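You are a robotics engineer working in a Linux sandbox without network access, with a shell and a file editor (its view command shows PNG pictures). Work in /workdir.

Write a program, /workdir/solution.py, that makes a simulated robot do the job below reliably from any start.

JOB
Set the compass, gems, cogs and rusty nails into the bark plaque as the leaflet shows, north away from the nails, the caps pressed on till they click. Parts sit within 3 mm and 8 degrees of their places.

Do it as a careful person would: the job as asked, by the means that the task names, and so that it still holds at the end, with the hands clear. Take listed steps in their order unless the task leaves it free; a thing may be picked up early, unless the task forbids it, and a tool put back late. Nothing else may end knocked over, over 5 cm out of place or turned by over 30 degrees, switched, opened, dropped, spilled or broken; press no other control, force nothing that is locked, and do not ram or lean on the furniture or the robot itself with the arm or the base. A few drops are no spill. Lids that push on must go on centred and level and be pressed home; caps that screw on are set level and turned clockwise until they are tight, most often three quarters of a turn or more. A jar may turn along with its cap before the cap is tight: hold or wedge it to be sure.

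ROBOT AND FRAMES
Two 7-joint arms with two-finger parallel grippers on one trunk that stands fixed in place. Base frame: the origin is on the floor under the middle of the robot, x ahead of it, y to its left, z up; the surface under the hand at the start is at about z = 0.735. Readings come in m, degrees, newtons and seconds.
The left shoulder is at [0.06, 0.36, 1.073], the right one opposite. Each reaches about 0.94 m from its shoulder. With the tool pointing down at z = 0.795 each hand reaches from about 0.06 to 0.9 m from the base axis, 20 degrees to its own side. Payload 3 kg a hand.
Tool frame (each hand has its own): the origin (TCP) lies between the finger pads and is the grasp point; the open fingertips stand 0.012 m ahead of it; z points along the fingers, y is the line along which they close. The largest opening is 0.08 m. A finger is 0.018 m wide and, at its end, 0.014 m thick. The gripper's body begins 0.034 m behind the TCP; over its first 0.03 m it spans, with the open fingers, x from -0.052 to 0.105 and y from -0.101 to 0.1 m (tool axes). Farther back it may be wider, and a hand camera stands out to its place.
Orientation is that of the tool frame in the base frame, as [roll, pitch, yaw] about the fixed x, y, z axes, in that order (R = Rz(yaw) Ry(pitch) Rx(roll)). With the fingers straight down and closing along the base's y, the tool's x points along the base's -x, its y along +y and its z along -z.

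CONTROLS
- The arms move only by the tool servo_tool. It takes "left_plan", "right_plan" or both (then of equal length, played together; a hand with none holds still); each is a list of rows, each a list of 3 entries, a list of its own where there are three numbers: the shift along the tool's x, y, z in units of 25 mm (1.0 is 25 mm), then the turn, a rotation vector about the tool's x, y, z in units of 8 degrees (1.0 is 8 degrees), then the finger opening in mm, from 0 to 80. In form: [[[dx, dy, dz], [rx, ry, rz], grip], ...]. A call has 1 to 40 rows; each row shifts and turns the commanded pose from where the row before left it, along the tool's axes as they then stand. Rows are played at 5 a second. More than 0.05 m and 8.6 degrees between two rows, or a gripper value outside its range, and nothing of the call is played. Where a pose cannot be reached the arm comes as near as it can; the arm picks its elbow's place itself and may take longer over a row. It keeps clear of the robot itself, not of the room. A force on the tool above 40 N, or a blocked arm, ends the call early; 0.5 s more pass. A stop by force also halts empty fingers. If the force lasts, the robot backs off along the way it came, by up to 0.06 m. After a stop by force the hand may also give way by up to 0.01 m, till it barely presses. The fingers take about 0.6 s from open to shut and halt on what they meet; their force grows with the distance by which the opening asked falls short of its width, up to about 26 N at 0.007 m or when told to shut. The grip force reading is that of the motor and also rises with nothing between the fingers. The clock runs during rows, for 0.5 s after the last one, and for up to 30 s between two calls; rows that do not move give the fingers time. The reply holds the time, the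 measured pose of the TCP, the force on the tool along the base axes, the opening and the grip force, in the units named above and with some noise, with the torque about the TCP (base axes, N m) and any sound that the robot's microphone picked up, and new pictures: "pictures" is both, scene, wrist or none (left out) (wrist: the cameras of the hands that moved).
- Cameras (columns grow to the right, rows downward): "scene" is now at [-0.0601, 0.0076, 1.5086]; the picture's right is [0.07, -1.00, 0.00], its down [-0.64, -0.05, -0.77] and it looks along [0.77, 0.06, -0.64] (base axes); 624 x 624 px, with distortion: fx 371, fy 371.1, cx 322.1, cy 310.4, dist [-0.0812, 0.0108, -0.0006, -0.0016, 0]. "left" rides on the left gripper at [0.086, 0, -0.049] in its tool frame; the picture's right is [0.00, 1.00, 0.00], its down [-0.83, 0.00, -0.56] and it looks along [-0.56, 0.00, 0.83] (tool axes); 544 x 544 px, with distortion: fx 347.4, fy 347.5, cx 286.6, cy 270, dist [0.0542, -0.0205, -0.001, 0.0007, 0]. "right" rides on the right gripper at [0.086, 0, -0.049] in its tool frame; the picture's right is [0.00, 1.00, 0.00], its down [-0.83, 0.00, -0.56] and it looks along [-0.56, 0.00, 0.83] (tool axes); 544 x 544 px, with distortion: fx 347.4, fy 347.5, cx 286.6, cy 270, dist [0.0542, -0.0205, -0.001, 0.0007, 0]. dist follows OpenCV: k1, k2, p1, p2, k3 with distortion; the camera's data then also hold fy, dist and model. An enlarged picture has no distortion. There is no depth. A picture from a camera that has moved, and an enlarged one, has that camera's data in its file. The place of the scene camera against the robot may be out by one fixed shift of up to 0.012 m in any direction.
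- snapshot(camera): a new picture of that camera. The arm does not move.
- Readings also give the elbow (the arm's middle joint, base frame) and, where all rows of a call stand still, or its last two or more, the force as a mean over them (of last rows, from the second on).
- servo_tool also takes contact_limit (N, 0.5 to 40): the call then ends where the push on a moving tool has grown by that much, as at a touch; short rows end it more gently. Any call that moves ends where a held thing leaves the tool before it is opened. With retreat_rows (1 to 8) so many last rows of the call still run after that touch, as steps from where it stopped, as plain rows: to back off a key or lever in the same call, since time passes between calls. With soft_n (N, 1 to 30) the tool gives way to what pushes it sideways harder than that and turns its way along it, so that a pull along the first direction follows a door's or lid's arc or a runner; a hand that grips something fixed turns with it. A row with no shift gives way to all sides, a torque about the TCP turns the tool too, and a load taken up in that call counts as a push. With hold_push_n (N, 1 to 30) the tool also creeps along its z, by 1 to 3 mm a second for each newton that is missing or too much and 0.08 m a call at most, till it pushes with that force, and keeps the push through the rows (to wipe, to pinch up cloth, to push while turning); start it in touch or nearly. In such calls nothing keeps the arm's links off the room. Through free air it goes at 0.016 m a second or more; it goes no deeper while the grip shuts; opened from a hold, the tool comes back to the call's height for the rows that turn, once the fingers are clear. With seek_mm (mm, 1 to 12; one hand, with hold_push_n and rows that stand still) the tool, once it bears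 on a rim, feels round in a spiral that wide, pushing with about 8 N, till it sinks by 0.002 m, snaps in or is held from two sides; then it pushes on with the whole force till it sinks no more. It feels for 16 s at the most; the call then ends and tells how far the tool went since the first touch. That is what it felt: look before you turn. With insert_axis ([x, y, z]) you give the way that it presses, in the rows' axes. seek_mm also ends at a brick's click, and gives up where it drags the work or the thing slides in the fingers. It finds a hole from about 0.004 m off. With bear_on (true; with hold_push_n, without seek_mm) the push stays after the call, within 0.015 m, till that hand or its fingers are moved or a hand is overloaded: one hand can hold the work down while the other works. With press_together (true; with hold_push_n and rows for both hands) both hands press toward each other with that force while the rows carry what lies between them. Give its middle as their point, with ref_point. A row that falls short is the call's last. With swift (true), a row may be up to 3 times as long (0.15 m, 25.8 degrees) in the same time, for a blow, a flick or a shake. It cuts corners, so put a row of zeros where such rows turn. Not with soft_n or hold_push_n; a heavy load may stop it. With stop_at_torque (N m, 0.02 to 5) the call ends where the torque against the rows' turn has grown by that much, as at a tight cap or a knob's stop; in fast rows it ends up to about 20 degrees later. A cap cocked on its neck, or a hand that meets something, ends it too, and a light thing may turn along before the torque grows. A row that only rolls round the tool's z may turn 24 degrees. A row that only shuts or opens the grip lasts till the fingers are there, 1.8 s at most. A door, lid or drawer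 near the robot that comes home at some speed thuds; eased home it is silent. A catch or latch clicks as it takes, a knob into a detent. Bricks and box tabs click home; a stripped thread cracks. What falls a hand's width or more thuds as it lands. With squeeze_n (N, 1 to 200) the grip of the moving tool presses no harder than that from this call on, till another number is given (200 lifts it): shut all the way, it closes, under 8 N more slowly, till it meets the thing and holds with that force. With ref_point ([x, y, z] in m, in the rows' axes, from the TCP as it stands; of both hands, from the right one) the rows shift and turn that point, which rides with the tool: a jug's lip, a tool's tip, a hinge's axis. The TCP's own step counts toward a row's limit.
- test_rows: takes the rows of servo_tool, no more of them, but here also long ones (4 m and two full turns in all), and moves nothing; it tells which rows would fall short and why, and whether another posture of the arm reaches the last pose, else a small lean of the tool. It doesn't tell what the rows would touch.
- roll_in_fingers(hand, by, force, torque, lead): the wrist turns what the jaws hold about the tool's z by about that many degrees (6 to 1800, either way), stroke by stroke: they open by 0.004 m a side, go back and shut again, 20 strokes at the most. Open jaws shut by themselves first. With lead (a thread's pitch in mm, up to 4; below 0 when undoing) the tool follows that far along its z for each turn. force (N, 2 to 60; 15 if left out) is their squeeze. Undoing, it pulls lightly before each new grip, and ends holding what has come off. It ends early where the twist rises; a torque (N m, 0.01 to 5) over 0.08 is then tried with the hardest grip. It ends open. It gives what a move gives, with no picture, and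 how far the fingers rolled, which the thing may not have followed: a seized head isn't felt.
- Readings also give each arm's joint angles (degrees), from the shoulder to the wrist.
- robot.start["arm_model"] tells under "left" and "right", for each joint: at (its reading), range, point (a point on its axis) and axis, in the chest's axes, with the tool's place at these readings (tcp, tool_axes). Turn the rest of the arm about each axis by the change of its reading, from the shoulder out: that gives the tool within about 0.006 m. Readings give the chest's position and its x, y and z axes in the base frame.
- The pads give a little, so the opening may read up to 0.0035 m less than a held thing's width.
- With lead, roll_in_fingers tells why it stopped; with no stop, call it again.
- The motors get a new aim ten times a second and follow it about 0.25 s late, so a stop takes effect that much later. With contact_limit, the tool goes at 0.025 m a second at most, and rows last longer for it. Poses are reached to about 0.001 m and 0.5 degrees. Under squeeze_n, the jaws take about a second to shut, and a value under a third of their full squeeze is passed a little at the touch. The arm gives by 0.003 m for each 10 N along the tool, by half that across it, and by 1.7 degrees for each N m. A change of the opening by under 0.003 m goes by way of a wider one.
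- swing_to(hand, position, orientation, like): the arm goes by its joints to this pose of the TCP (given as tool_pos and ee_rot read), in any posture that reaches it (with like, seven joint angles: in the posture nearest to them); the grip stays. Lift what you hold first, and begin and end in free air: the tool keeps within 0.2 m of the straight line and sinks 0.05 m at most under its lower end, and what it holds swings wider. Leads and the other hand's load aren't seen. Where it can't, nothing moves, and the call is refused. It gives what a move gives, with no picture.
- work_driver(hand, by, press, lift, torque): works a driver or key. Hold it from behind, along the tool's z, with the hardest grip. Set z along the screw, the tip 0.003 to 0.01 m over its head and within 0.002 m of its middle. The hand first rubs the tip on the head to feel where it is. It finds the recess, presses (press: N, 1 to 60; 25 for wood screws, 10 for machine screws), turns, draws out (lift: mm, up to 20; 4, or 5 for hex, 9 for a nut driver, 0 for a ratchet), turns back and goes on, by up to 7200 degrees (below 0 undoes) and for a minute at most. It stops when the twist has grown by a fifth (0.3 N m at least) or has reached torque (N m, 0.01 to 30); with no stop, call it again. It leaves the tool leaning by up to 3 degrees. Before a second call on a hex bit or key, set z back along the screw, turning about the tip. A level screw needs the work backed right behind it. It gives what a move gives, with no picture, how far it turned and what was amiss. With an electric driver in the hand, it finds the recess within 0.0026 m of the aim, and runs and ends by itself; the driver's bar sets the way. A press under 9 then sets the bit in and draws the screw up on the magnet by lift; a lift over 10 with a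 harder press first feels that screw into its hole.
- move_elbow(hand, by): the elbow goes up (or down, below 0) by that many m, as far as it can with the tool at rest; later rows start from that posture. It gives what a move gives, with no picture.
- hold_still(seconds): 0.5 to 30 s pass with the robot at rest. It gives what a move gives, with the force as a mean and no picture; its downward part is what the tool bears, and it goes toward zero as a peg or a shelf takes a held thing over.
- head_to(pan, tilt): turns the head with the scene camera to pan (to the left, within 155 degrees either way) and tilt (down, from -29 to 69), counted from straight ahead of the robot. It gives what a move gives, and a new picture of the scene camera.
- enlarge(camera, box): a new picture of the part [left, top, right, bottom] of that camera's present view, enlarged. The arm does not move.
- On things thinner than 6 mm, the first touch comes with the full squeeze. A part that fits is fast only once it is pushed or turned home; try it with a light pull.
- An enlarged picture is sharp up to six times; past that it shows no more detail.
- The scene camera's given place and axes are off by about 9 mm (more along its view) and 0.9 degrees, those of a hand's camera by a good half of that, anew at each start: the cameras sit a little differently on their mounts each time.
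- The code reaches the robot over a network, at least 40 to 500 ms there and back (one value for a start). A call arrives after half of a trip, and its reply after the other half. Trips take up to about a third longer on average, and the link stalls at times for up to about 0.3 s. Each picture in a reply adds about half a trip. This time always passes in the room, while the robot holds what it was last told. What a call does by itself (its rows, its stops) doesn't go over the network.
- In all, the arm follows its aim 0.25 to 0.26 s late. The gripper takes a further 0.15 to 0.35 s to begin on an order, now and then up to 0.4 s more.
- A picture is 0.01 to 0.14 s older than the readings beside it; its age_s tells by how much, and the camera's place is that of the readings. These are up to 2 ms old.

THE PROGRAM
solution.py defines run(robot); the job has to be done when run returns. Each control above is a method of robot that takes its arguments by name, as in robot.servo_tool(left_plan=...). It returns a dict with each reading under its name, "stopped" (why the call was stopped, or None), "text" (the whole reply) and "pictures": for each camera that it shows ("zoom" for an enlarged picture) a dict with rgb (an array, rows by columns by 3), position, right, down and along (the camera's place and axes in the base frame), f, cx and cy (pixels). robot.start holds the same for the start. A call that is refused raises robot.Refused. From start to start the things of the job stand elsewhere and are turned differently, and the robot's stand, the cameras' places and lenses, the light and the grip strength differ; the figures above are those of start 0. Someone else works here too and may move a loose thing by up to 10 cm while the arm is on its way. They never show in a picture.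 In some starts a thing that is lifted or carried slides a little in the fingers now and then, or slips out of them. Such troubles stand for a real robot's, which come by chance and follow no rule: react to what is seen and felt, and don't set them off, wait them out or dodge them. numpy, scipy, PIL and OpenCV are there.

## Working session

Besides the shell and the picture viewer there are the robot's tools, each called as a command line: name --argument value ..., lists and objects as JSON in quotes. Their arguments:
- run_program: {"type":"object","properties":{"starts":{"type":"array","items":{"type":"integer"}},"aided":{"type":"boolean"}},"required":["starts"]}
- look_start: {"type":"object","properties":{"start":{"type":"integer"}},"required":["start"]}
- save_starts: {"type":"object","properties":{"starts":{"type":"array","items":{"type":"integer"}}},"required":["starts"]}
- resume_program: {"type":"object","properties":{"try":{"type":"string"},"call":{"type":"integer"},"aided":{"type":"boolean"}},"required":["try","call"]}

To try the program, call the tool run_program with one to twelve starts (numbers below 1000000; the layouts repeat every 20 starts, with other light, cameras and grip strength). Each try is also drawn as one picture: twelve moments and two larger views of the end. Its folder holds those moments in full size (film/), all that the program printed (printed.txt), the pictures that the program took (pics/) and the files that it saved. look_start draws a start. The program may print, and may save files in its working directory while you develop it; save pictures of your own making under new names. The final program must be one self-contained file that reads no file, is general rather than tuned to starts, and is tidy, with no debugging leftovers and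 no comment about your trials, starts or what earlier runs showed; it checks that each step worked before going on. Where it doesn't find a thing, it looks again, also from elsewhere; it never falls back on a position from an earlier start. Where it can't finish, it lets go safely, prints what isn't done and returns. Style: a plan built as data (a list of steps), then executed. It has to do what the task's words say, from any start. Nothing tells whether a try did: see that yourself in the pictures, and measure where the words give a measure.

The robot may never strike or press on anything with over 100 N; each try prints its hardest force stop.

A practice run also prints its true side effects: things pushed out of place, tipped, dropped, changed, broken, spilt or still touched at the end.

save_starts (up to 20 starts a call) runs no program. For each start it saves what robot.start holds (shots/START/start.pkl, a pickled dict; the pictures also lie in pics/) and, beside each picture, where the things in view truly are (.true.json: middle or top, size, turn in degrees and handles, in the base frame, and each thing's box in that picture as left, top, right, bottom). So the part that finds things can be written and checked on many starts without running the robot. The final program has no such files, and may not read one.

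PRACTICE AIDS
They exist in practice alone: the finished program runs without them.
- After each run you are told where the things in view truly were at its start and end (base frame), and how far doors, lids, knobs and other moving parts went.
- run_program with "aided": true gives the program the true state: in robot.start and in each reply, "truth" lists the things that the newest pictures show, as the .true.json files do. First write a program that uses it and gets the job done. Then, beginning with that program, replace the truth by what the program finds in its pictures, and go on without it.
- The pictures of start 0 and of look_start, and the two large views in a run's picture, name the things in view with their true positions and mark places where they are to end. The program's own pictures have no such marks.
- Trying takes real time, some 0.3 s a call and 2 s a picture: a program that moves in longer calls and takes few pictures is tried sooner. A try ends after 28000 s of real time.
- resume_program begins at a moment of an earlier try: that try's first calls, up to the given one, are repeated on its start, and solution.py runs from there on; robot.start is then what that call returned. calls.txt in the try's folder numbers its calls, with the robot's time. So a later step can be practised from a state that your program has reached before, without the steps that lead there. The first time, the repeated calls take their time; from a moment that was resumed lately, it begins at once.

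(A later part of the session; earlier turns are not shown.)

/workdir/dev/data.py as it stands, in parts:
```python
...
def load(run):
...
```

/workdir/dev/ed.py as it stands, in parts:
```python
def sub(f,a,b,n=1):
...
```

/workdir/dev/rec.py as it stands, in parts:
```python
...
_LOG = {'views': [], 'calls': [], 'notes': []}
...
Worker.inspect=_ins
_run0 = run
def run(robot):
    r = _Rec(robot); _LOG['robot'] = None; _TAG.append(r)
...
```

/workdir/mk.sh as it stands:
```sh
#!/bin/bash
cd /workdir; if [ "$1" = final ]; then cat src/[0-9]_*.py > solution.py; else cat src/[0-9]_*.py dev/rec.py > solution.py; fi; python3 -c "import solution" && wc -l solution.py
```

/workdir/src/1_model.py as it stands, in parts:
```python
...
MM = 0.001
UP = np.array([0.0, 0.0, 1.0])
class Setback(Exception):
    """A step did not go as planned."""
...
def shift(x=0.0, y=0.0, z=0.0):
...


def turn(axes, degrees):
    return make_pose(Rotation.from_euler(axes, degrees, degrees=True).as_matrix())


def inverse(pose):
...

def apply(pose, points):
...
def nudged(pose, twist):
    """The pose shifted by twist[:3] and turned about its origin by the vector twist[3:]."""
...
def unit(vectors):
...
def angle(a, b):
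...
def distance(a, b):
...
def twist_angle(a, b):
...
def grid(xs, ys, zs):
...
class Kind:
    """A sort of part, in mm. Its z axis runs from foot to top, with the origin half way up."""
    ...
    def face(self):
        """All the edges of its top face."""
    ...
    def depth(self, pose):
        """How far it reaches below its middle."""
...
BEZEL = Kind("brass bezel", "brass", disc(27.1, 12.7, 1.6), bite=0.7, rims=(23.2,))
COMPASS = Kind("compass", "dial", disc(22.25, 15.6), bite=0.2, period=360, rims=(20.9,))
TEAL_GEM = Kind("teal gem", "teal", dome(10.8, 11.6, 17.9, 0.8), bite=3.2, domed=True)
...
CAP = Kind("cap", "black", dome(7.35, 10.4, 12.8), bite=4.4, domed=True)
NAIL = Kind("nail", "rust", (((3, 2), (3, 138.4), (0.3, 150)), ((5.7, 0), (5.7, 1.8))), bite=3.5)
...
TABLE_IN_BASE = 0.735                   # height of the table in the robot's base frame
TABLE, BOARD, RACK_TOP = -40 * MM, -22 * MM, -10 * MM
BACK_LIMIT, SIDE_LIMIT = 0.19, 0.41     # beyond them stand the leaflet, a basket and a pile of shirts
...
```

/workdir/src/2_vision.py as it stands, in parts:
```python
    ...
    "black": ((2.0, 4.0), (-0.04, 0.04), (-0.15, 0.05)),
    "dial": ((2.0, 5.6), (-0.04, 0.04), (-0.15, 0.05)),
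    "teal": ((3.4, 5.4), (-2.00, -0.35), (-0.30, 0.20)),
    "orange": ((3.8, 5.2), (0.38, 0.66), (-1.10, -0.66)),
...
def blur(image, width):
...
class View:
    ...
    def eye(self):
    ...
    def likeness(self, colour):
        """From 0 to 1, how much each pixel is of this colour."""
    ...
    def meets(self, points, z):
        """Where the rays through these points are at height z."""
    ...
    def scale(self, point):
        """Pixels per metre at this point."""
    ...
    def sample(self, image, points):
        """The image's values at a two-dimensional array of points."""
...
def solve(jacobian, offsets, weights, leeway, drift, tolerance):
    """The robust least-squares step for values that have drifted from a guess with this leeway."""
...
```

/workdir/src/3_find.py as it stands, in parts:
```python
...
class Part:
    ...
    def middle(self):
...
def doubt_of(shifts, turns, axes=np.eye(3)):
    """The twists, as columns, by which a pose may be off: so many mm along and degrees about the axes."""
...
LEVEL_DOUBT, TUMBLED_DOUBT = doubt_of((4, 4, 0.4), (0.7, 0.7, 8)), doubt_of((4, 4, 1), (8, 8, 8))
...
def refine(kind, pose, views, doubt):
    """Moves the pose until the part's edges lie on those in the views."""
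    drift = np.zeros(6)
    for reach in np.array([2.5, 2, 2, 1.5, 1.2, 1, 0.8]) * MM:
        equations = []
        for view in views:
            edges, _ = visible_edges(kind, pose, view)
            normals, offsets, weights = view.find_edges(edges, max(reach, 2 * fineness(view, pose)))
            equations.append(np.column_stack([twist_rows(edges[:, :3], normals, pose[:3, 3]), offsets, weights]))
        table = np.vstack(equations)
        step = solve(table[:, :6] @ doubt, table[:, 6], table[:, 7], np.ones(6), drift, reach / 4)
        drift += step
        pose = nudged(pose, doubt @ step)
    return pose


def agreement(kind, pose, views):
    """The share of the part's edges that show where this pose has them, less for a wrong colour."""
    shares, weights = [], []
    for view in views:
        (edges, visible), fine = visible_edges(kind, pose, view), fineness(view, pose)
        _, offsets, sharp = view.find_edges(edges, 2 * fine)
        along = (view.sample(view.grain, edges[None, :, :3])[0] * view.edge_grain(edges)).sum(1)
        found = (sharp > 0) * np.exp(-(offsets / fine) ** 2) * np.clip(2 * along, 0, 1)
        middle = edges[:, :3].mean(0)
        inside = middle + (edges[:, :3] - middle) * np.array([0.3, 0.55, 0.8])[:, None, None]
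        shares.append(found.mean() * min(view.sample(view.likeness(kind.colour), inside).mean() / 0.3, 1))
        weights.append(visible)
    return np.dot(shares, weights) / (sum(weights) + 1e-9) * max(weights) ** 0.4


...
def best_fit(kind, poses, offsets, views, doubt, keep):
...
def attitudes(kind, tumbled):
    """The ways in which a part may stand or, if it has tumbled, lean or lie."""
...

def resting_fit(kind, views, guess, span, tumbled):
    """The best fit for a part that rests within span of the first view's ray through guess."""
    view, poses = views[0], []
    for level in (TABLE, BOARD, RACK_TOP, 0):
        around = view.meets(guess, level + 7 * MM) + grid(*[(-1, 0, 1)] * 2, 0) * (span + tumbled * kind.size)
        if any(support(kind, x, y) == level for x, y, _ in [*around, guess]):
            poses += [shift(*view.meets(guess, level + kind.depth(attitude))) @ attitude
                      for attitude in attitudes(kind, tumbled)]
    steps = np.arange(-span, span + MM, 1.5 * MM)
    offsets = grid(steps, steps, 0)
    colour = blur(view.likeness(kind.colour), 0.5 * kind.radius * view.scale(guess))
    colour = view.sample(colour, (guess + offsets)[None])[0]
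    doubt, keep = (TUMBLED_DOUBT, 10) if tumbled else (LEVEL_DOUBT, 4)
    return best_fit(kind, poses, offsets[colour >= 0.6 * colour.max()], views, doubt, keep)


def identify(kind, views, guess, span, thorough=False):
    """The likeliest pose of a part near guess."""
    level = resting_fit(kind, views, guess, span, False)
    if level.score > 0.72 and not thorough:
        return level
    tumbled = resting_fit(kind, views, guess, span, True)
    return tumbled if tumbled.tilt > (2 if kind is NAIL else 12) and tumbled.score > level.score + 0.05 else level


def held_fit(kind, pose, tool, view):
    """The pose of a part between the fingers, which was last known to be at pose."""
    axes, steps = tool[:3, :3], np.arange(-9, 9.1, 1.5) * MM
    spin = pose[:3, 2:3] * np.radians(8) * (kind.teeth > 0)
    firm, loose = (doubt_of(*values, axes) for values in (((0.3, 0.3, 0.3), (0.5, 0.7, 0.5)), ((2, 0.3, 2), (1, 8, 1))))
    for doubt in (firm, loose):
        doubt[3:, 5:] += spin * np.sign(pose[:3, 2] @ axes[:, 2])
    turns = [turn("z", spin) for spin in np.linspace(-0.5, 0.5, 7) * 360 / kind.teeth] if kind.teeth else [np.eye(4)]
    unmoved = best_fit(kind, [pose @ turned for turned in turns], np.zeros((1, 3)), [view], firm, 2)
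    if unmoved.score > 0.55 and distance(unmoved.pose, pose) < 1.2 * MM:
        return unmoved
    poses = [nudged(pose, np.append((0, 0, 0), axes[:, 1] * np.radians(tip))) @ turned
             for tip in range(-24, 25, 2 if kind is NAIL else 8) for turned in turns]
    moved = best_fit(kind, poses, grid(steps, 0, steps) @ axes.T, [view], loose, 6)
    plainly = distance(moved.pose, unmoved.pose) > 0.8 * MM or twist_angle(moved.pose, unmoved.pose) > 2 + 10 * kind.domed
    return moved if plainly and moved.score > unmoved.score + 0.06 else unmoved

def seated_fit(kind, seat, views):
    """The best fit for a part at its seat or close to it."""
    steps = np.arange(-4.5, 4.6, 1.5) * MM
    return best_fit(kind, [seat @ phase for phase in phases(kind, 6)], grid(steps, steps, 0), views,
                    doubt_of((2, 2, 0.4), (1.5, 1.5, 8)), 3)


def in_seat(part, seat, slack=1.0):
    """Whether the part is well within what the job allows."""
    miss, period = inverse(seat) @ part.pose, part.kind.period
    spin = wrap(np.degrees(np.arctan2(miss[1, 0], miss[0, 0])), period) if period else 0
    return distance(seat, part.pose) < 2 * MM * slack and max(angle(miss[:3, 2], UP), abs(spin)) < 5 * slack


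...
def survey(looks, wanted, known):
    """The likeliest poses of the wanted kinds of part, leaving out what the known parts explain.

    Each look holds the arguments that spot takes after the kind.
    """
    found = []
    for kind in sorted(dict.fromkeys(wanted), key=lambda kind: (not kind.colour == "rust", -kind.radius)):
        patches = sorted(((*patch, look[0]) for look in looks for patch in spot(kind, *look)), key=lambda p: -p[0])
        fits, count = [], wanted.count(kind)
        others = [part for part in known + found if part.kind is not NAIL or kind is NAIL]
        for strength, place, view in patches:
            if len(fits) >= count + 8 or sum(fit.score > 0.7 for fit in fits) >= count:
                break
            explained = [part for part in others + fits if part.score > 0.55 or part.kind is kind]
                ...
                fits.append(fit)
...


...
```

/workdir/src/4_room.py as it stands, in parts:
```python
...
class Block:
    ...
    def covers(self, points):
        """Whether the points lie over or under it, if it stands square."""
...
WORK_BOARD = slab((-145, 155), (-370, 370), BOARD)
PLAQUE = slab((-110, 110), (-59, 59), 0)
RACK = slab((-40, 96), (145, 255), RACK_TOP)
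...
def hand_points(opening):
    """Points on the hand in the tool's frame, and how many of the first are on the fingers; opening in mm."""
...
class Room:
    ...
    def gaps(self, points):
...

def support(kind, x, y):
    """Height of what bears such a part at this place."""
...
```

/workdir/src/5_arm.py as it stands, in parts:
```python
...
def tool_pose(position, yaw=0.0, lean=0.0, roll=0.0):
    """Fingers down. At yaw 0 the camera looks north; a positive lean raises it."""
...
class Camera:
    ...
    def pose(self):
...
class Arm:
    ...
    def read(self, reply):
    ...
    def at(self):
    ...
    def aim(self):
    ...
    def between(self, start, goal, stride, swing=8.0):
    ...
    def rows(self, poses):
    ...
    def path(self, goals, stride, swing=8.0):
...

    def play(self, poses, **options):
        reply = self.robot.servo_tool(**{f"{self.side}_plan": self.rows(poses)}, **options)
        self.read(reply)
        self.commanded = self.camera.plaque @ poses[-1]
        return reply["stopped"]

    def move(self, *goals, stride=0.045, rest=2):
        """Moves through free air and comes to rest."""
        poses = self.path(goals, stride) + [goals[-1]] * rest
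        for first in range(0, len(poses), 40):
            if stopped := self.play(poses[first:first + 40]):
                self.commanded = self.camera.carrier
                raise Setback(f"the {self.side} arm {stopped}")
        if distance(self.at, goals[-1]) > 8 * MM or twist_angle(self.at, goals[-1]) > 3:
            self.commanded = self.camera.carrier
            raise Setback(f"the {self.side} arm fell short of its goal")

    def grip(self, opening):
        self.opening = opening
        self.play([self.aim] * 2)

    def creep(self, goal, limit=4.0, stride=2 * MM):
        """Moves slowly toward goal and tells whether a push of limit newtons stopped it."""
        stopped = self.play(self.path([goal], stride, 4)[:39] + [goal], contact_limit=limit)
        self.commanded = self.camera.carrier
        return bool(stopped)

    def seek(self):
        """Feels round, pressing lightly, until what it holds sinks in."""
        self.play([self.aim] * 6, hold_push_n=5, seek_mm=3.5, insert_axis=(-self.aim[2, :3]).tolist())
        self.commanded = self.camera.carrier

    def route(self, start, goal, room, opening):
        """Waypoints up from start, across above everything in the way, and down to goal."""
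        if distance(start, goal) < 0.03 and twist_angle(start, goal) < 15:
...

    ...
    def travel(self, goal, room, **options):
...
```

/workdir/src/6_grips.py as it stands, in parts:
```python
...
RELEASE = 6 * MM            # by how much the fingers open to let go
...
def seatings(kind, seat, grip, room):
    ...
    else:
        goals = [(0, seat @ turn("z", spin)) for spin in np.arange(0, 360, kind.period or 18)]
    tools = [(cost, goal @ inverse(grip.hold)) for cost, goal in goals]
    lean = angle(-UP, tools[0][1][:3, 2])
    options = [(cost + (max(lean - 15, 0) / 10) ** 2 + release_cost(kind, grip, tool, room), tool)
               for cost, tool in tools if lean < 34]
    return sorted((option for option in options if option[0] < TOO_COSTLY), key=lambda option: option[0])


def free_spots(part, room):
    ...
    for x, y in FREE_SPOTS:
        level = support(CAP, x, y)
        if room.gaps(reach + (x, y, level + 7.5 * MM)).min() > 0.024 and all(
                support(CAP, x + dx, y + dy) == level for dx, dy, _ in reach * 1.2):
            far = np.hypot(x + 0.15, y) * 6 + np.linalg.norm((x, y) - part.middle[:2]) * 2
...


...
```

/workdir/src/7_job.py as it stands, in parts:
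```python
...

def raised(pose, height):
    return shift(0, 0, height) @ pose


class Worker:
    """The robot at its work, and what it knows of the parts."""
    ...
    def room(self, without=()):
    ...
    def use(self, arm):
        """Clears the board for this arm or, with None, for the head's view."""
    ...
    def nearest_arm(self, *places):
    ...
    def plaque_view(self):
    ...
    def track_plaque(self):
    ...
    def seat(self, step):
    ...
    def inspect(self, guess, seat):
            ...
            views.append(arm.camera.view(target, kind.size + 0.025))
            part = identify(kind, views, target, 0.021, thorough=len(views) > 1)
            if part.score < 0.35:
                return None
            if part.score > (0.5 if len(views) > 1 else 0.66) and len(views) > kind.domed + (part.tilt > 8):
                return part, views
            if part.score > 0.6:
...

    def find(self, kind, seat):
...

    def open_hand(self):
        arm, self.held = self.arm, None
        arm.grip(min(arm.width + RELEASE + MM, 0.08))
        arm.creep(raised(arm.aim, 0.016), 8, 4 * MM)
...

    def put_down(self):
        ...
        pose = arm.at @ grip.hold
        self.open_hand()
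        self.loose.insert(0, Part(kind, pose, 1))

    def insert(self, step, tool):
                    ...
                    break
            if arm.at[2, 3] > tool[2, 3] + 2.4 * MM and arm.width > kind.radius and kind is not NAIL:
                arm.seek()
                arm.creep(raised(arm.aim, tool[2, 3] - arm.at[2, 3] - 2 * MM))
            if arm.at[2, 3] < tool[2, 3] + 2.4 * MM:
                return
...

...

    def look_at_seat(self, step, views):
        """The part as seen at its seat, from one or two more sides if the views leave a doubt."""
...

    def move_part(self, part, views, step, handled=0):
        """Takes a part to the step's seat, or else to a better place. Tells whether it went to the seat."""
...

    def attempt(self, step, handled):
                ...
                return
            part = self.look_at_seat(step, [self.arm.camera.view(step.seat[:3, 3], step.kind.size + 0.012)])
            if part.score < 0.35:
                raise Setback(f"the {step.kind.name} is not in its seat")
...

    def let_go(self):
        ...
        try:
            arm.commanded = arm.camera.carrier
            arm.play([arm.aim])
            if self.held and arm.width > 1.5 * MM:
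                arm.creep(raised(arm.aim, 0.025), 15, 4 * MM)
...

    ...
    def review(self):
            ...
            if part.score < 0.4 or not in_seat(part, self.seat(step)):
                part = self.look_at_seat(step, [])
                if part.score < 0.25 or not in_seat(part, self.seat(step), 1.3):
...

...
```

```bash
cd /workdir/dev && python3 - <<'E'
from ed import *
f='src/1_model.py'
sub(f,'COMPASS = Kind("compass", "dial"','COMPASS = Kind("compass", "black"')
sub(f,'TABLE, BOARD, RACK_TOP = -40 * MM, -22 * MM, -10 * MM','TABLE, BOARD, RACK_NOTCH, RACK_TOP = -40 * MM, -22 * MM, -10 * MM, -7 * MM')
sub('src/2_vision.py','''    "dial": ((2.0, 5.6), (-0.04, 0.04), (-0.15, 0.05)),
''','''    "glare on black": ((2.0, 5.6), (-0.04, 0.04), (-0.15, 0.05)),
''')
f='src/3_find.py'
sub(f,'''    shares, weights = [], []
''','''    shares, weights, colour = [], [], "glare on black" if kind is COMPASS else kind.colour
''')
sub(f,'view.sample(view.likeness(kind.colour), inside)','view.sample(view.likeness(colour), inside)')
sub(f,'''        table = np.vstack(equations)
        step = solve(table[:, :6] @ doubt''','''        table = np.vstack(equations)
        if not kind.teeth:
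            table[:, 3:6] -= np.outer(table[:, 3:6] @ pose[:3, 2], pose[:3, 2])
        step = solve(table[:, :6] @ doubt''')
between(f,'def resting_fit','def seated_fit','''def resting_fit(kind, views, guess, span, tumbled):
    """The best fit for a part that rests within span of the first view's ray through guess."""
    view, fits = views[0], []
    steps = np.arange(-span, span + MM, 1.5 * MM)
    offsets = grid(steps, steps, 0)
    colour = blur(view.likeness(kind.colour), 0.5 * kind.radius * view.scale(guess))
    colour = view.sample(colour, (guess + offsets)[None])[0]
    offsets = offsets[colour >= (0 if kind is COMPASS else 0.6) * colour.max()]
    doubt, keep = (TUMBLED_DOUBT, 8) if tumbled else (LEVEL_DOUBT, 3)
    for level in (TABLE, BOARD, RACK_NOTCH, RACK_TOP, -NAIL.radius, 0):
        around = view.meets(guess, level + 7 * MM) + grid(*[(-1, 0, 1)] * 2, 0) * (span + tumbled * kind.size)
        if any(level in supports(kind, x, y) for x, y, _ in [*around, guess]):
            poses = [shift(*view.meets(guess, level + kind.depth(attitude))) @ attitude
                     for attitude in attitudes(kind, tumbled)]
            fit = best_fit(kind, poses, offsets, views, doubt, keep)
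            if kind is NAIL:
                fit = slid_fit(fit, fit.pose[:3, 2], views, doubt)
            fits.append((fit.score - 0.15 * (level not in supports(kind, *fit.middle[:2]) and not tumbled), fit))
    return max(fits, key=lambda fit: fit[0])[1]


def slid_fit(part, way, views, doubt):
    """The best fit for the part somewhere along a line."""
    poses = [part.pose] + [part.pose @ turn("x", 180)] * (part.kind is NAIL)
    return best_fit(part.kind, poses, np.outer(np.arange(-0.035, 0.035, MM), unit(way)), views, doubt, 2)


def identify(kind, views, guess, span):
    """The likeliest pose of a part near guess: level, tumbled or, given two views, perched on something."""
    best = resting_fit(kind, views, guess, span, False)
    if best.score < (0.72 if len(views) == 1 else 1 if kind.domed else 0.8):
        tumbled = resting_fit(kind, views, guess, span, True)
        if tumbled.tilt > (2 if kind is NAIL else 12) and tumbled.score > best.score + 0.05:
            best = tumbled
    if best.score < 0.7 and len(views) > 1:
        for view in views[-2:]:
            alone = identify(kind, [view], guess, span)
            perched = slid_fit(alone, view.eye - alone.middle, views, PERCHED_DOUBT)
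            if perched.score > best.score + 0.08:
                best = perched
    return best


def held_fit(kind, pose, tool, view):
    """The pose of a part between the fingers, which was last known to be at pose."""
    axes, steps = tool[:3, :3], np.arange(-9, 9.1, 1.5) * MM
    firm, loose = doubt_of((0.3, 0.3, 0.3), (0.5, 0.7, 0.5), axes), doubt_of((2, 0.3, 2), (1, 8, 1), axes)
    turns, tips, offsets = [np.eye(4)], range(-24, 25, 8), grid(steps, 0, steps) @ axes.T
    if kind is NAIL:        # seen end on, it shows only how far it has slid lengthwise
        loose, tips, offsets = firm, [0], np.outer(np.arange(-15, 15, 0.5) * MM, pose[:3, 2])
    elif kind.teeth:
        turns = [turn("z", spin) for spin in np.linspace(-180, 180, 7) / kind.teeth]
        for doubt in (firm, loose):
            doubt[3:, 5] += pose[:3, 2] * np.radians(8) * np.sign(pose[:3, 2] @ axes[:, 2])
    unmoved = best_fit(kind, [pose @ turned for turned in turns], np.zeros((1, 3)), [view], firm, 2)
    poses = [nudged(pose, np.append((0, 0, 0), axes[:, 1] * np.radians(tip))) @ turned
             for tip in tips for turned in turns]
    moved = best_fit(kind, poses, offsets, [view], loose, 6)
    differs = distance(moved.pose, unmoved.pose) > MM or twist_angle(moved.pose, unmoved.pose) > 3 + 9 * kind.domed
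    return moved if differs and moved.score > unmoved.score + (0.04 if kind is NAIL else 0.1) else unmoved


''')
sub(f,'''    return distance(seat, part.pose) < 2 * MM * slack and max(angle(miss[:3, 2], UP), abs(spin)) < 5 * slack''','''    near = distance(seat, part.pose) < (2 if part.kind is NAIL else 2.6) * MM * slack
    return near and max(angle(miss[:3, 2], UP), abs(spin)) < 5 * slack''')
sub(f,'key=lambda kind: (not kind.colour == "rust", -kind.radius))','key=lambda kind: -kind.size)')
f='src/4_room.py'
between(f,'def support(','','''def supports(kind, x, y):
    """The heights at which such a part may rest at this place."""
    if kind is NAIL and RACK.covers((x, y)):
        return RACK_TOP, RACK_NOTCH
    if PLAQUE.covers((x, y)):
        return (0, -NAIL.radius) if kind is NAIL else (0,)
    return (BOARD if WORK_BOARD.covers((x, y)) else TABLE),
''')
f='src/5_arm.py'
between(f,'    def play(','    def route(','''    def play(self, poses, **options):
        reply = self.robot.servo_tool(**{f"{self.side}_plan": self.rows(poses)}, **options)
        self.read(reply)
        self.commanded = self.camera.carrier if reply["stopped"] else self.camera.plaque @ poses[-1]
        return reply["stopped"]

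    def move(self, *goals, stride=0.045, rest=2):
        """Moves through free air and comes to rest."""
        poses = self.path(goals, stride) + [goals[-1]] * rest
        for first in range(0, len(poses), 40):
            if stopped := self.play(poses[first:first + 40]):
                raise Setback(f"the {self.side} arm {stopped}")
        if distance(self.at, goals[-1]) > 8 * MM or twist_angle(self.at, goals[-1]) > 3:
            raise Setback(f"the {self.side} arm fell short of its goal")

    def grip(self, opening, rise=0.0):
        self.opening = opening
        self.play([raised(self.aim, rise)] * 3)

    def creep(self, goal, limit=4.0, stride=2 * MM):
        """Moves slowly toward goal and tells whether a push of limit newtons stopped it."""
        start = self.aim
        stopped = self.play(self.path([goal], stride, 4)[:39] + [goal], contact_limit=limit)
        if stopped and "line" in stopped:
            line = [start, *self.between(start, goal, 0.2 * MM)]
            self.commanded = self.camera.plaque @ min(line, key=lambda pose: distance(pose, self.at))
        return bool(stopped)

    def seek(self):
        """Feels round, pressing lightly, until what it holds sinks in."""
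        self.play([self.aim] * 6, hold_push_n=5, seek_mm=3.5, insert_axis=(-self.aim[2, :3]).tolist())
        self.commanded = self.camera.carrier

''')
sub('src/1_model.py','def turn(axes','''def raised(pose, height):
    return shift(0, 0, height) @ pose


def turn(axes''')
f='src/6_grips.py'
sub(f,'''        goals = [(0, seat @ turn("z", spin)) for spin in np.arange(0, 360, kind.period or 18)]
''','''        goals = [(0, seat @ turn("z", spin)) for spin in np.arange(0, 360, kind.period or 18)]
        if kind is not CAP:
            fingertips = apply(seat @ inverse(grip.hold), hand_points(round(2 * kind.radius / MM))[0])[:, 2].min()
            drop = np.clip(1.5 * MM - fingertips, 0, 2.5 * MM)
            goals = [(drop / MM, raised(goal, drop)) for _, goal in goals]
''')
sub(f,'''        level = support(CAP, x, y)
        if room.gaps(reach + (x, y, level + 7.5 * MM)).min() > 0.024 and all(
                support(CAP, x + dx, y + dy) == level for dx, dy, _ in reach * 1.2):''','''        level, *others = {supports(CAP, x + dx, y + dy)[0] for dx, dy, _ in reach * 1.2}
        if level < 0 and not others and room.gaps(reach + (x, y, level + 7.5 * MM)).min() > 0.024:''')
f='src/7_job.py'
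sub(f,'''def raised(pose, height):
    return shift(0, 0, height) @ pose


''','')
between(f,'            part = identify(kind, views, target, 0.021','        return None\n\n    def find(','''            part = identify(kind, views, target, 0.021)
            if part.score < 0.35:
                return None
            if part.score > 0.5 and len(views) >= 2 + (kind.domed and part.tilt > 8):
                return part, views
            if part.score > 0.6:
                target = part.middle
''')
sub(f,'''    def open_hand(self):
        arm, self.held = self.arm, None
        arm.grip(min(arm.width + RELEASE + MM, 0.08))''','''    def open_hand(self, rise=0.0):
        arm, self.held = self.arm, None
        arm.grip(min(arm.width + RELEASE + MM, 0.08), rise)''')
sub(f,'''            if arm.at[2, 3] > tool[2, 3] + 2.4 * MM and arm.width > kind.radius and kind is not NAIL:''','''            deep_enough = tool[2, 3] + max(2.4 * MM, 0.4 * step.entry)
            if arm.at[2, 3] > deep_enough and arm.width > kind.radius and kind is not NAIL:''')
sub(f,'if arm.at[2, 3] < tool[2, 3] + 2.4 * MM:','if arm.at[2, 3] < deep_enough:')
sub(f,'''        self.open_hand()
        return True''','''        self.open_hand(0 if step.clicks else max(self.arm.at[2, 3] - self.arm.aim[2, 3], 0) + 0.7 * MM)
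        return True''')
sub(f,'''            part = self.look_at_seat(step, [self.arm.camera.view(step.seat[:3, 3], step.kind.size + 0.012)])
''','''            part = self.look_at_seat(step)
''')
between(f,'    def look_at_seat','    def move_part','''    def look_at_seat(self, step):
        """The part as seen at its seat, from up to three sides if a doubt remains."""
        kind, place, views = step.kind, step.seat[:3, 3], []
        arm = self.nearest_arm(place)
        arm.opening = 0.08
        while True:
            arm.face(place, kind.radius, self.room([self.seated.get(step)]), views, 0.2 if kind is NAIL else 0.16)
            views.append(arm.camera.view(place, kind.size + 0.012))
            part = seated_fit(kind, self.seat(step), views)
            if not in_seat(part, self.seat(step)):
                self.track_plaque()
            if part.score > 0.4 and in_seat(part, self.seat(step)) or len(views) == 3:
                return part

''')
sub(f,'self.look_at_seat(step, [])','self.look_at_seat(step)')
sub(f,'''            arm.commanded = arm.camera.carrier
            arm.play([arm.aim])
''','''            arm.play([arm.aim])
''')
f='dev/rec.py'
sub(f,'_run0 = run\n','''_play0=Arm.play
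def _play(self,poses,**k):
    r=_play0(self,poses,**k);_LOG['calls'].append((self.side,len(poses),k,r,self.at,self.aim));return r
Arm.play=_play
_run0 = run
''')
E
cat > exp.py <<'E'
"""exp.py run script: builds solution.py = program + recorder + restored calibration + script(w)"""
import sys,glob,pickle,numpy as np
L=pickle.load(open(f'/workdir/runs/{sys.argv[1]}/log.pkl','rb'))
cal={v['cam']:{k:np.array(v[k]).tolist() for k in ('plaque','mount','gain','carrier')} for v in L['views']}
src=''.join(open(f).read() for f in sorted(glob.glob('/workdir/src/[0-9]_*.py')))
src+=f'''
_CAL={cal}
{open(sys.argv[2]).read()}
def run(robot):
    robot.start.setdefault('pictures',{{}});robot.start['arm_model']={pickle.load(open('/workdir/shots/0/start.pkl','rb'))['arm_model']}
    robot.start.setdefault('chest position',[0,0,1.073])
    w=Worker(robot)
    for c in (w.head,*(a.camera for a in w.arms)):
        c.plaque,c.mount,c.gain=(np.array(_CAL[c.name][k]) for k in ('plaque','mount','gain'))
    w.head.carrier=np.array(_CAL['scene']['carrier'])
    for a in w.arms: a.rest_joints=np.array([-5,-26,-15,151,-8,54,-35.])
    w.bare_plaque=w.plaque_view()
    script(w)
'''+open('/workdir/dev/rec.py').read()
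open('/workdir/solution.py','w').write(src)
E
cat > e_nail.py <<'E'
def script(w):
    a=w.use(w.arms[1]);room=w.room()
    for x,up in ((-.071,0.),(-.092,.0005),(-.05,.001)):
        a.opening=.012;t=tool_pose((x,0,.012),-90)
        a.travel(raised(t,.04),room);a.creep(raised(t,.006),4,.004);s=a.creep(raised(t,-.002),3,.001)
        z=a.at[2,3];a.grip(0,up);w0=a.width;z1=a.at[2,3]
        a.creep(raised(a.aim,.008),10,.002);w1=a.width;a.play([a.aim]*25);w2=a.width
        a.camera.view(a.at[:3,3],.03)
        a.creep(raised(a.aim,-.007),4);a.grip(.012);a.move(raised(a.aim,.04))
        print(x,up,s,np.round(np.array([z,z1,w0,w1,w2])*1000,1))
E
tail -3 ../runs/012_start0/calls.txt | cut -c1-150; python3 exp.py 012_start0 e_nail.py; python3 tsurvey.py 2>&1 | tail -16 | cut -c1-220
```

```text
388 625.2 s enlarge
389 626.3 s servo_tool
390 629.2 s servo_tool
4 bra +72 -54|com -50 -26 -12 MISS|tea +74 -8|ora +56 -26|lar -78 +64|med +64 -13|sma +62 -49 -49|cap +73 +65 -65 -64 -60 MISS|nai +58 +58 +58 -33 -30 4s
6 bra +73 -57|com -13 -8 -8 MISS|tea +76|ora +64|lar -77 +65|med +59 -8|sma -63 -63 +59|cap +63 +54 +28 -19 -16|nai +57 +57 +56 -43 -29 4s
0 bra +76 -55|com +47 -11 -9|tea +75 -8|ora +69 -22|lar -78 +63|med +61 -8|sma +61 -59 -59|cap -64 -63 +63 -63 -62 MISS|nai +59 +58 +58 -44 -31 4s
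1 bra +73 -36|com -50 -16 -11 MISS|tea +75 -11|ora +70 -13|lar -78 +44|med +63 -8|sma -60 -52 -49 MISS|cap -65 -64 -63 -61 +60 MISS|nai +58 +58 +56 -42 -31 4s
2 bra +77 -57|com +49 -9 -9|tea +74|ora +69 -29|lar -78 +66|med +60 -8|sma +61 -60 -57|cap -68 -66 -62 +62 -61 MISS|nai +60 +59 +58 -30 -29 4s
7 bra +71 -56 -43|com +46 -11 -9|tea +68|ora +64 -11 -11|lar -76 +65 -63|med +67 -8|sma -66 -66 +64|cap -65 -65 -62 -59 +56 +50 MISS|nai +59 +59 +58 -29 -29 4s
9 bra +71 -58|com +48 -11 -10|tea +74 -12 -12|ora +66 -24 -9|lar -76 +67 -67|med +63|sma -61 +54 -53|cap -63 -62 -61 -61 +55 MISS|nai +59 +58 +57 -28 -28 3s
12 bra +72 -54|com +50 -17 -14|tea +75|ora +69 -21 -14|lar -76 +64 -8|med +62|sma -65 -59 +57|cap +77 -65 -64 +63 -61 MISS|nai +59 +58 +57 -32 -30 3s
13 bra +74 -58|com -47 -13 -11 MISS|tea +75 -11|ora +64 -20|lar -78 +66|med +62 -9|sma +65 -52 -50|cap -65 -64 +63 -63 +61 MISS|nai +58 +57 +56 -39 -35 4s
15 bra +76 -55|com +49 -12 -11|tea +77|ora +49 -22|lar -78 +63|med +59 -8|sma +63 -53 -50|cap +66 -65 -64 -62 -61 MISS|nai +55 +55 +55 -50 -45 3s
16 bra +73 -57|com +48 -17 -12|tea +72|ora +70 -25 -8|lar -77 +64|med +61 -8|sma +56 -53 -52|cap +66 -64 +64 -63 -61 MISS|nai +59 +58 +58 -30 -29 3s
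17 bra +73 -55|com -50 -10 -9 MISS|tea +75 -13|ora +61 -23 -11|lar -78 +63|med +59 -8|sma +64 -62 -50|cap -66 -64 -61 +60 -59 MISS|nai +58 +58 +57 -37 -30 4s
18 bra +70 -58 -41|com -45 -13 -12 MISS|tea +75|ora +63|lar -76 +67 -60|med +65|sma -52 +52 -49|cap -66 -64 -62 +62 +60 MISS|nai +58 +58 +57 -34 -31 3s
```

```bash
cd /workdir && ls && wc -l src/*.py && cat mk.sh && cat src/1_model.py
```

```text
dev
lay.py
mk.sh
mont.py
pics
runs
shots
solution.py
src
start0
z.png
  267 src/1_model.py
  207 src/2_vision.py
  270 src/3_find.py
  100 src/4_room.py
  236 src/5_arm.py
  157 src/6_grips.py
  419 src/7_job.py
 1656 total
#!/bin/bash
cd /workdir; if [ "$1" = final ]; then cat src/[0-9]_*.py > solution.py; else cat src/[0-9]_*.py dev/rec.py > solution.py; fi; python3 -c "import solution" && wc -l solution.py
"""Inlays the bark plaque as its leaflet shows.

The job is the list PLAN. Each step finds a part, measures it with a hand camera, brings it to
its seat and looks whether it sits there. Poses are 4 x 4 matrices in metres. Unless said
otherwise they are given in the plaque's frame: the origin lies in the middle of the plaque's
face, x points north (away from the nails) and z up.
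"""
import heapq
import itertools
from contextlib import suppress
from dataclasses import dataclass, replace
from functools import cache, cached_property, partial

import cv2
import numpy as np
from scipy import ndimage
from scipy.spatial.transform import Rotation

MM = 0.001
UP = np.array([0.0, 0.0, 1.0])


class Setback(Exception):
    """A step did not go as planned."""


class Missing(Setback):
    """A part is not to be found anywhere."""


# ------------------------------------------------------------------------------------ geometry

def make_pose(axes=np.eye(3), origin=(0, 0, 0)):
    pose = np.eye(4)
    pose[:3, :3], pose[:3, 3] = axes, origin
    return pose


def shift(x=0.0, y=0.0, z=0.0):
    return make_pose(origin=(x, y, z))


def raised(pose, height):
    return shift(0, 0, height) @ pose


def turn(axes, degrees):
    return make_pose(Rotation.from_euler(axes, degrees, degrees=True).as_matrix())


def inverse(pose):
    return make_pose(pose[:3, :3].T, -pose[:3, 3] @ pose[:3, :3])


def apply(pose, points):
    return np.asarray(points) @ pose[:3, :3].T + pose[:3, 3]


def nudged(pose, twist):
    """The pose shifted by twist[:3] and turned about its origin by the vector twist[3:]."""
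    return make_pose(Rotation.from_rotvec(twist[3:]).as_matrix() @ pose[:3, :3], pose[:3, 3] + twist[:3])


def unit(vectors):
    return vectors / (np.linalg.norm(vectors, axis=-1, keepdims=True) + 1e-12)


def frame(origin, z, x):
    """The pose with this z axis whose x axis is nearest to x."""
    y = unit(np.cross(z, x))
    return make_pose(np.column_stack([np.cross(y, unit(z)), y, unit(z)]), origin)


def angle(a, b):
    return np.degrees(np.arccos(np.clip(unit(a) @ unit(b), -1, 1)))


def distance(a, b):
    return np.linalg.norm(a[:3, 3] - b[:3, 3])


def twist_angle(a, b):
    return np.degrees(np.arccos(np.clip(((a[:3, :3] * b[:3, :3]).sum() - 1) / 2, -1, 1)))


def wrap(degrees, period=360):
    return (degrees + period / 2) % period - period / 2


def grid(xs, ys, zs):
    return np.stack(np.meshgrid(xs, ys, zs, indexing="ij"), -1).reshape(-1, 3)


def ring(radius, x=0.0, y=0.0, z=0.0, count=48):
    around = np.linspace(0, 2 * np.pi, count, endpoint=False)
    return np.column_stack([x + radius * np.cos(around), y + radius * np.sin(around), np.full(count, z)])


def edges_of(corners):
    """The sides of a closed polygon as rows of (middle, direction)."""
    following = np.roll(corners, -1, axis=0)
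    return np.hstack([(corners + following) / 2, unit(following - corners)])


def silhouette(points, eye, count):
    """Evenly spread (point, direction) rows along the outline of a convex body."""
    local = apply(inverse(frame(eye, -eye, np.roll(eye, 1) * (1, -2, 3))), points)
    flat = np.float32(local[:, :2] / local[:, 2:])
    order = cv2.convexHull(flat, returnPoints=False)[:, 0]
    order = np.append(order, order[0])
    run = np.append(0, np.cumsum(np.linalg.norm(np.diff(flat[order], axis=0), axis=1)))
    stops = np.linspace(0, run[-1], count, endpoint=False)
    side = np.searchsorted(run, stops, side="right") - 1
    steps = points[order[side + 1]] - points[order[side]]
    share = (stops - run[side]) / (run[side + 1] - run[side])
    return np.hstack([points[order[side]] + steps * share[:, None], unit(steps)])


# --------------------------------------------------------------------------------------- parts

@dataclass(eq=False)
class Kind:
    """A sort of part, in mm. Its z axis runs from foot to top, with the origin half way up."""
    name: str
    colour: str
    bodies: tuple           # convex bodies of revolution, each a profile of (radius, height)
    bite: float             # how far the fingertips reach past its middle
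    period: float = 0       # degrees after which it looks the same; 0 if it is round
    rims: tuple = ()        # radii of the circles on its top face
    teeth: int = 0
    root: float = 0         # radius between the teeth
    holes: tuple = ()       # distance from the axis and radius of five holes in the face
    domed: bool = False

    @cached_property
    def radius(self):
        return max(r for r, _ in self.bodies[0]) * MM

    @cached_property
    def height(self):
        return max(z for body in self.bodies for _, z in body) * MM

    @cached_property
    def size(self):
        """Radius of the ball that holds it."""
        return np.hypot(self.radius, self.height / 2)

    @cached_property
    def plain(self):
        """The same without the holes in its face."""
        return replace(self, holes=()) if self.holes else self

    @cached_property
    def shells(self):
        return [np.vstack([ring(r * MM, z=z * MM - self.height / 2) for r, z in body]) for body in self.bodies]

    @cached_property
    def corners(self):
        """The outline of a flat face."""
        if not self.teeth:
            return ring(self.radius)
        along = np.add.outer(np.arange(self.teeth), (-0.02, 0.18, 0.3, 0.42, 0.62, 0.8)).ravel()
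        around = along * 2 * np.pi / self.teeth
        radii = np.tile([self.root * MM] + [self.radius] * 3 + [self.root * MM] * 2, self.teeth)
        return np.column_stack([radii * np.cos(around), radii * np.sin(around), 0 * radii])

    @cached_property
    def rim(self):
        return edges_of(self.corners)

    @cached_property
    def face(self):
        """All the edges of its top face."""
        circles = [ring(r * MM, count=min(64, int(8 * r))) for r in self.rims]
        if self.holes:
            circles += [ring(self.holes[1] * MM, x, y, count=14) for x, y, _ in ring(self.holes[0] * MM, count=5)]
        return np.vstack([edges_of(outline) for outline in circles + [self.corners] * (self.teeth > 0)])

    def edges(self, pose, eye):
        """(point, direction) rows of the edges that a camera at eye sees."""
        eye = apply(inverse(pose), eye)
        toward = unit(eye)
        near = np.array([0, 0, np.sign(eye[2]) * self.height / 2, 0, 0, 0])
        rows = [] if self.teeth else [silhouette(shell, eye, count) for shell, count in zip(self.shells, (64, 24))]
        if self.rims:
            rows.append(self.face[::1 if abs(toward[2]) > 0.35 else 5] + near)
        if self.teeth:
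            front = self.rim[unit(self.rim[:, :3]) @ unit(eye * (1, 1, 0)) > 0.4]
            rows.append(front[np.cross(front[:, 3:], UP) @ toward > 0.15] - near)
            ridges = self.corners[np.isin(np.arange(len(self.corners)) % 6, (1, 3))]
            ridges = ridges[unit(ridges) @ unit(eye * (1, 1, 0)) > 0]
            rows += [np.hstack([ridges, np.tile(UP, (len(ridges), 1))]) + near * share
                     for share in ((0,) if abs(toward[2]) > 0.7 else (-0.6, 0, 0.6)) if abs(toward[2]) < 0.93]
        rows = np.vstack(rows)
        return np.hstack([apply(pose, rows[:, :3]), rows[:, 3:] @ pose[:3, :3].T])

    def depth(self, pose):
        """How far it reaches below its middle."""
        return -(self.shells[0] @ pose[2, :3]).min()


def disc(radius, height, bevel=0.0):
    return ((radius - bevel, 0), (radius, bevel), (radius, height)),


def dome(radius, shoulder, height, bevel=0.0):
    arc = np.linspace(0.2, np.pi / 2, 8)
    crown = zip(radius * np.cos(arc), shoulder + (height - shoulder) * np.sin(arc))
    return (*disc(radius, shoulder, bevel)[0], *crown),


BEZEL = Kind("brass bezel", "brass", disc(27.1, 12.7, 1.6), bite=0.7, rims=(23.2,))
COMPASS = Kind("compass", "black", disc(22.25, 15.6), bite=0.2, period=360, rims=(20.9,))
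TEAL_GEM = Kind("teal gem", "teal", dome(10.8, 11.6, 17.9, 0.8), bite=3.2, domed=True)
ORANGE_GEM = replace(TEAL_GEM, name="orange gem", colour="orange")
LARGE_COG = Kind("large cog", "brass", disc(22, 8), bite=2.7, period=360, rims=(2.9,), teeth=14, root=19,
                 holes=(12.1, 3.25))
MEDIUM_COG = Kind("medium cog", "copper", disc(17, 8), bite=2.7, period=360, rims=(2.9,), teeth=11, root=14,
                  holes=(9.35, 2.5))
SMALL_COG = Kind("small cog", "steel", disc(12.9, 8), bite=2.7, period=40, rims=(3,), teeth=9, root=9.9)
COGS = LARGE_COG, MEDIUM_COG, SMALL_COG
CAP = Kind("cap", "black", dome(7.35, 10.4, 12.8), bite=4.4, domed=True)
NAIL = Kind("nail", "rust", (((3, 2), (3, 138.4), (0.3, 150)), ((5.7, 0), (5.7, 1.8))), bite=3.5)

# ------------------------------------------------------------------------------ plaque and plan

TABLE_IN_BASE = 0.735                   # height of the table in the robot's base frame
TABLE, BOARD, RACK_NOTCH, RACK_TOP = -40 * MM, -22 * MM, -10 * MM, -7 * MM
BACK_LIMIT, SIDE_LIMIT = 0.19, 0.41     # beyond them stand the leaflet, a basket and a pile of shirts
POCKET_FLOOR, BEZEL_FLOOR, PIN_TOP = -5 * MM, 1 * MM, 16 * MM
BEZEL_POCKET, TEAL_POCKET, ORANGE_POCKET = np.array([(72, -12), (58, 37), (28, -41)]) * MM
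PINS = np.array([(8, 28), (-1, -11.5), (-17, -38.5)]) * MM
GROOVES = np.array([-50, -71, -92]) * MM


@dataclass(eq=False)
class Step:
    """A part goes to its seat."""
    name: str
    kind: Kind
    seat: np.ndarray
    entry: float            # how far above the seat the part first meets a pin or a rim
    after: tuple = ()       # the kinds of part that it rests on
    clicks: bool = False


def standing(kind, place, floor):
    """Upright and turned as on the leaflet, which makes the compass point north."""
    return shift(*place, floor + kind.height / 2) @ turn("z", -90)


def lying(groove, tip_side):
    return shift(groove, tip_side * 3 * MM, 0) @ turn("x", -90 * tip_side)


PLAN = [
    Step("teal gem into its pocket", TEAL_GEM, standing(TEAL_GEM, TEAL_POCKET, POCKET_FLOOR), 5 * MM),
    Step("orange gem into its pocket", ORANGE_GEM, standing(ORANGE_GEM, ORANGE_POCKET, POCKET_FLOOR), 5 * MM),
    Step("bezel into its pocket", BEZEL, standing(BEZEL, BEZEL_POCKET, POCKET_FLOOR), 5 * MM),
    Step("compass into the bezel", COMPASS, standing(COMPASS, BEZEL_POCKET, BEZEL_FLOOR), 7 * MM, (BEZEL,)),
    *(Step(f"{cog.name} onto its pin", cog, standing(cog, pin, 0), PIN_TOP) for cog, pin in zip(COGS, PINS)),
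    *(Step(f"cap onto the pin of the {cog.name}", CAP, standing(CAP, pin, cog.height), PIN_TOP - cog.height,
           (cog,), clicks=True) for cog, pin in zip(COGS, PINS)),
    Step("nail into the middle groove", NAIL, lying(GROOVES[1], -1), 3 * MM),
    Step("nail into the north groove", NAIL, lying(GROOVES[0], 1), 3 * MM),
    Step("nail into the south groove", NAIL, lying(GROOVES[2], 1), 3 * MM),
]
```

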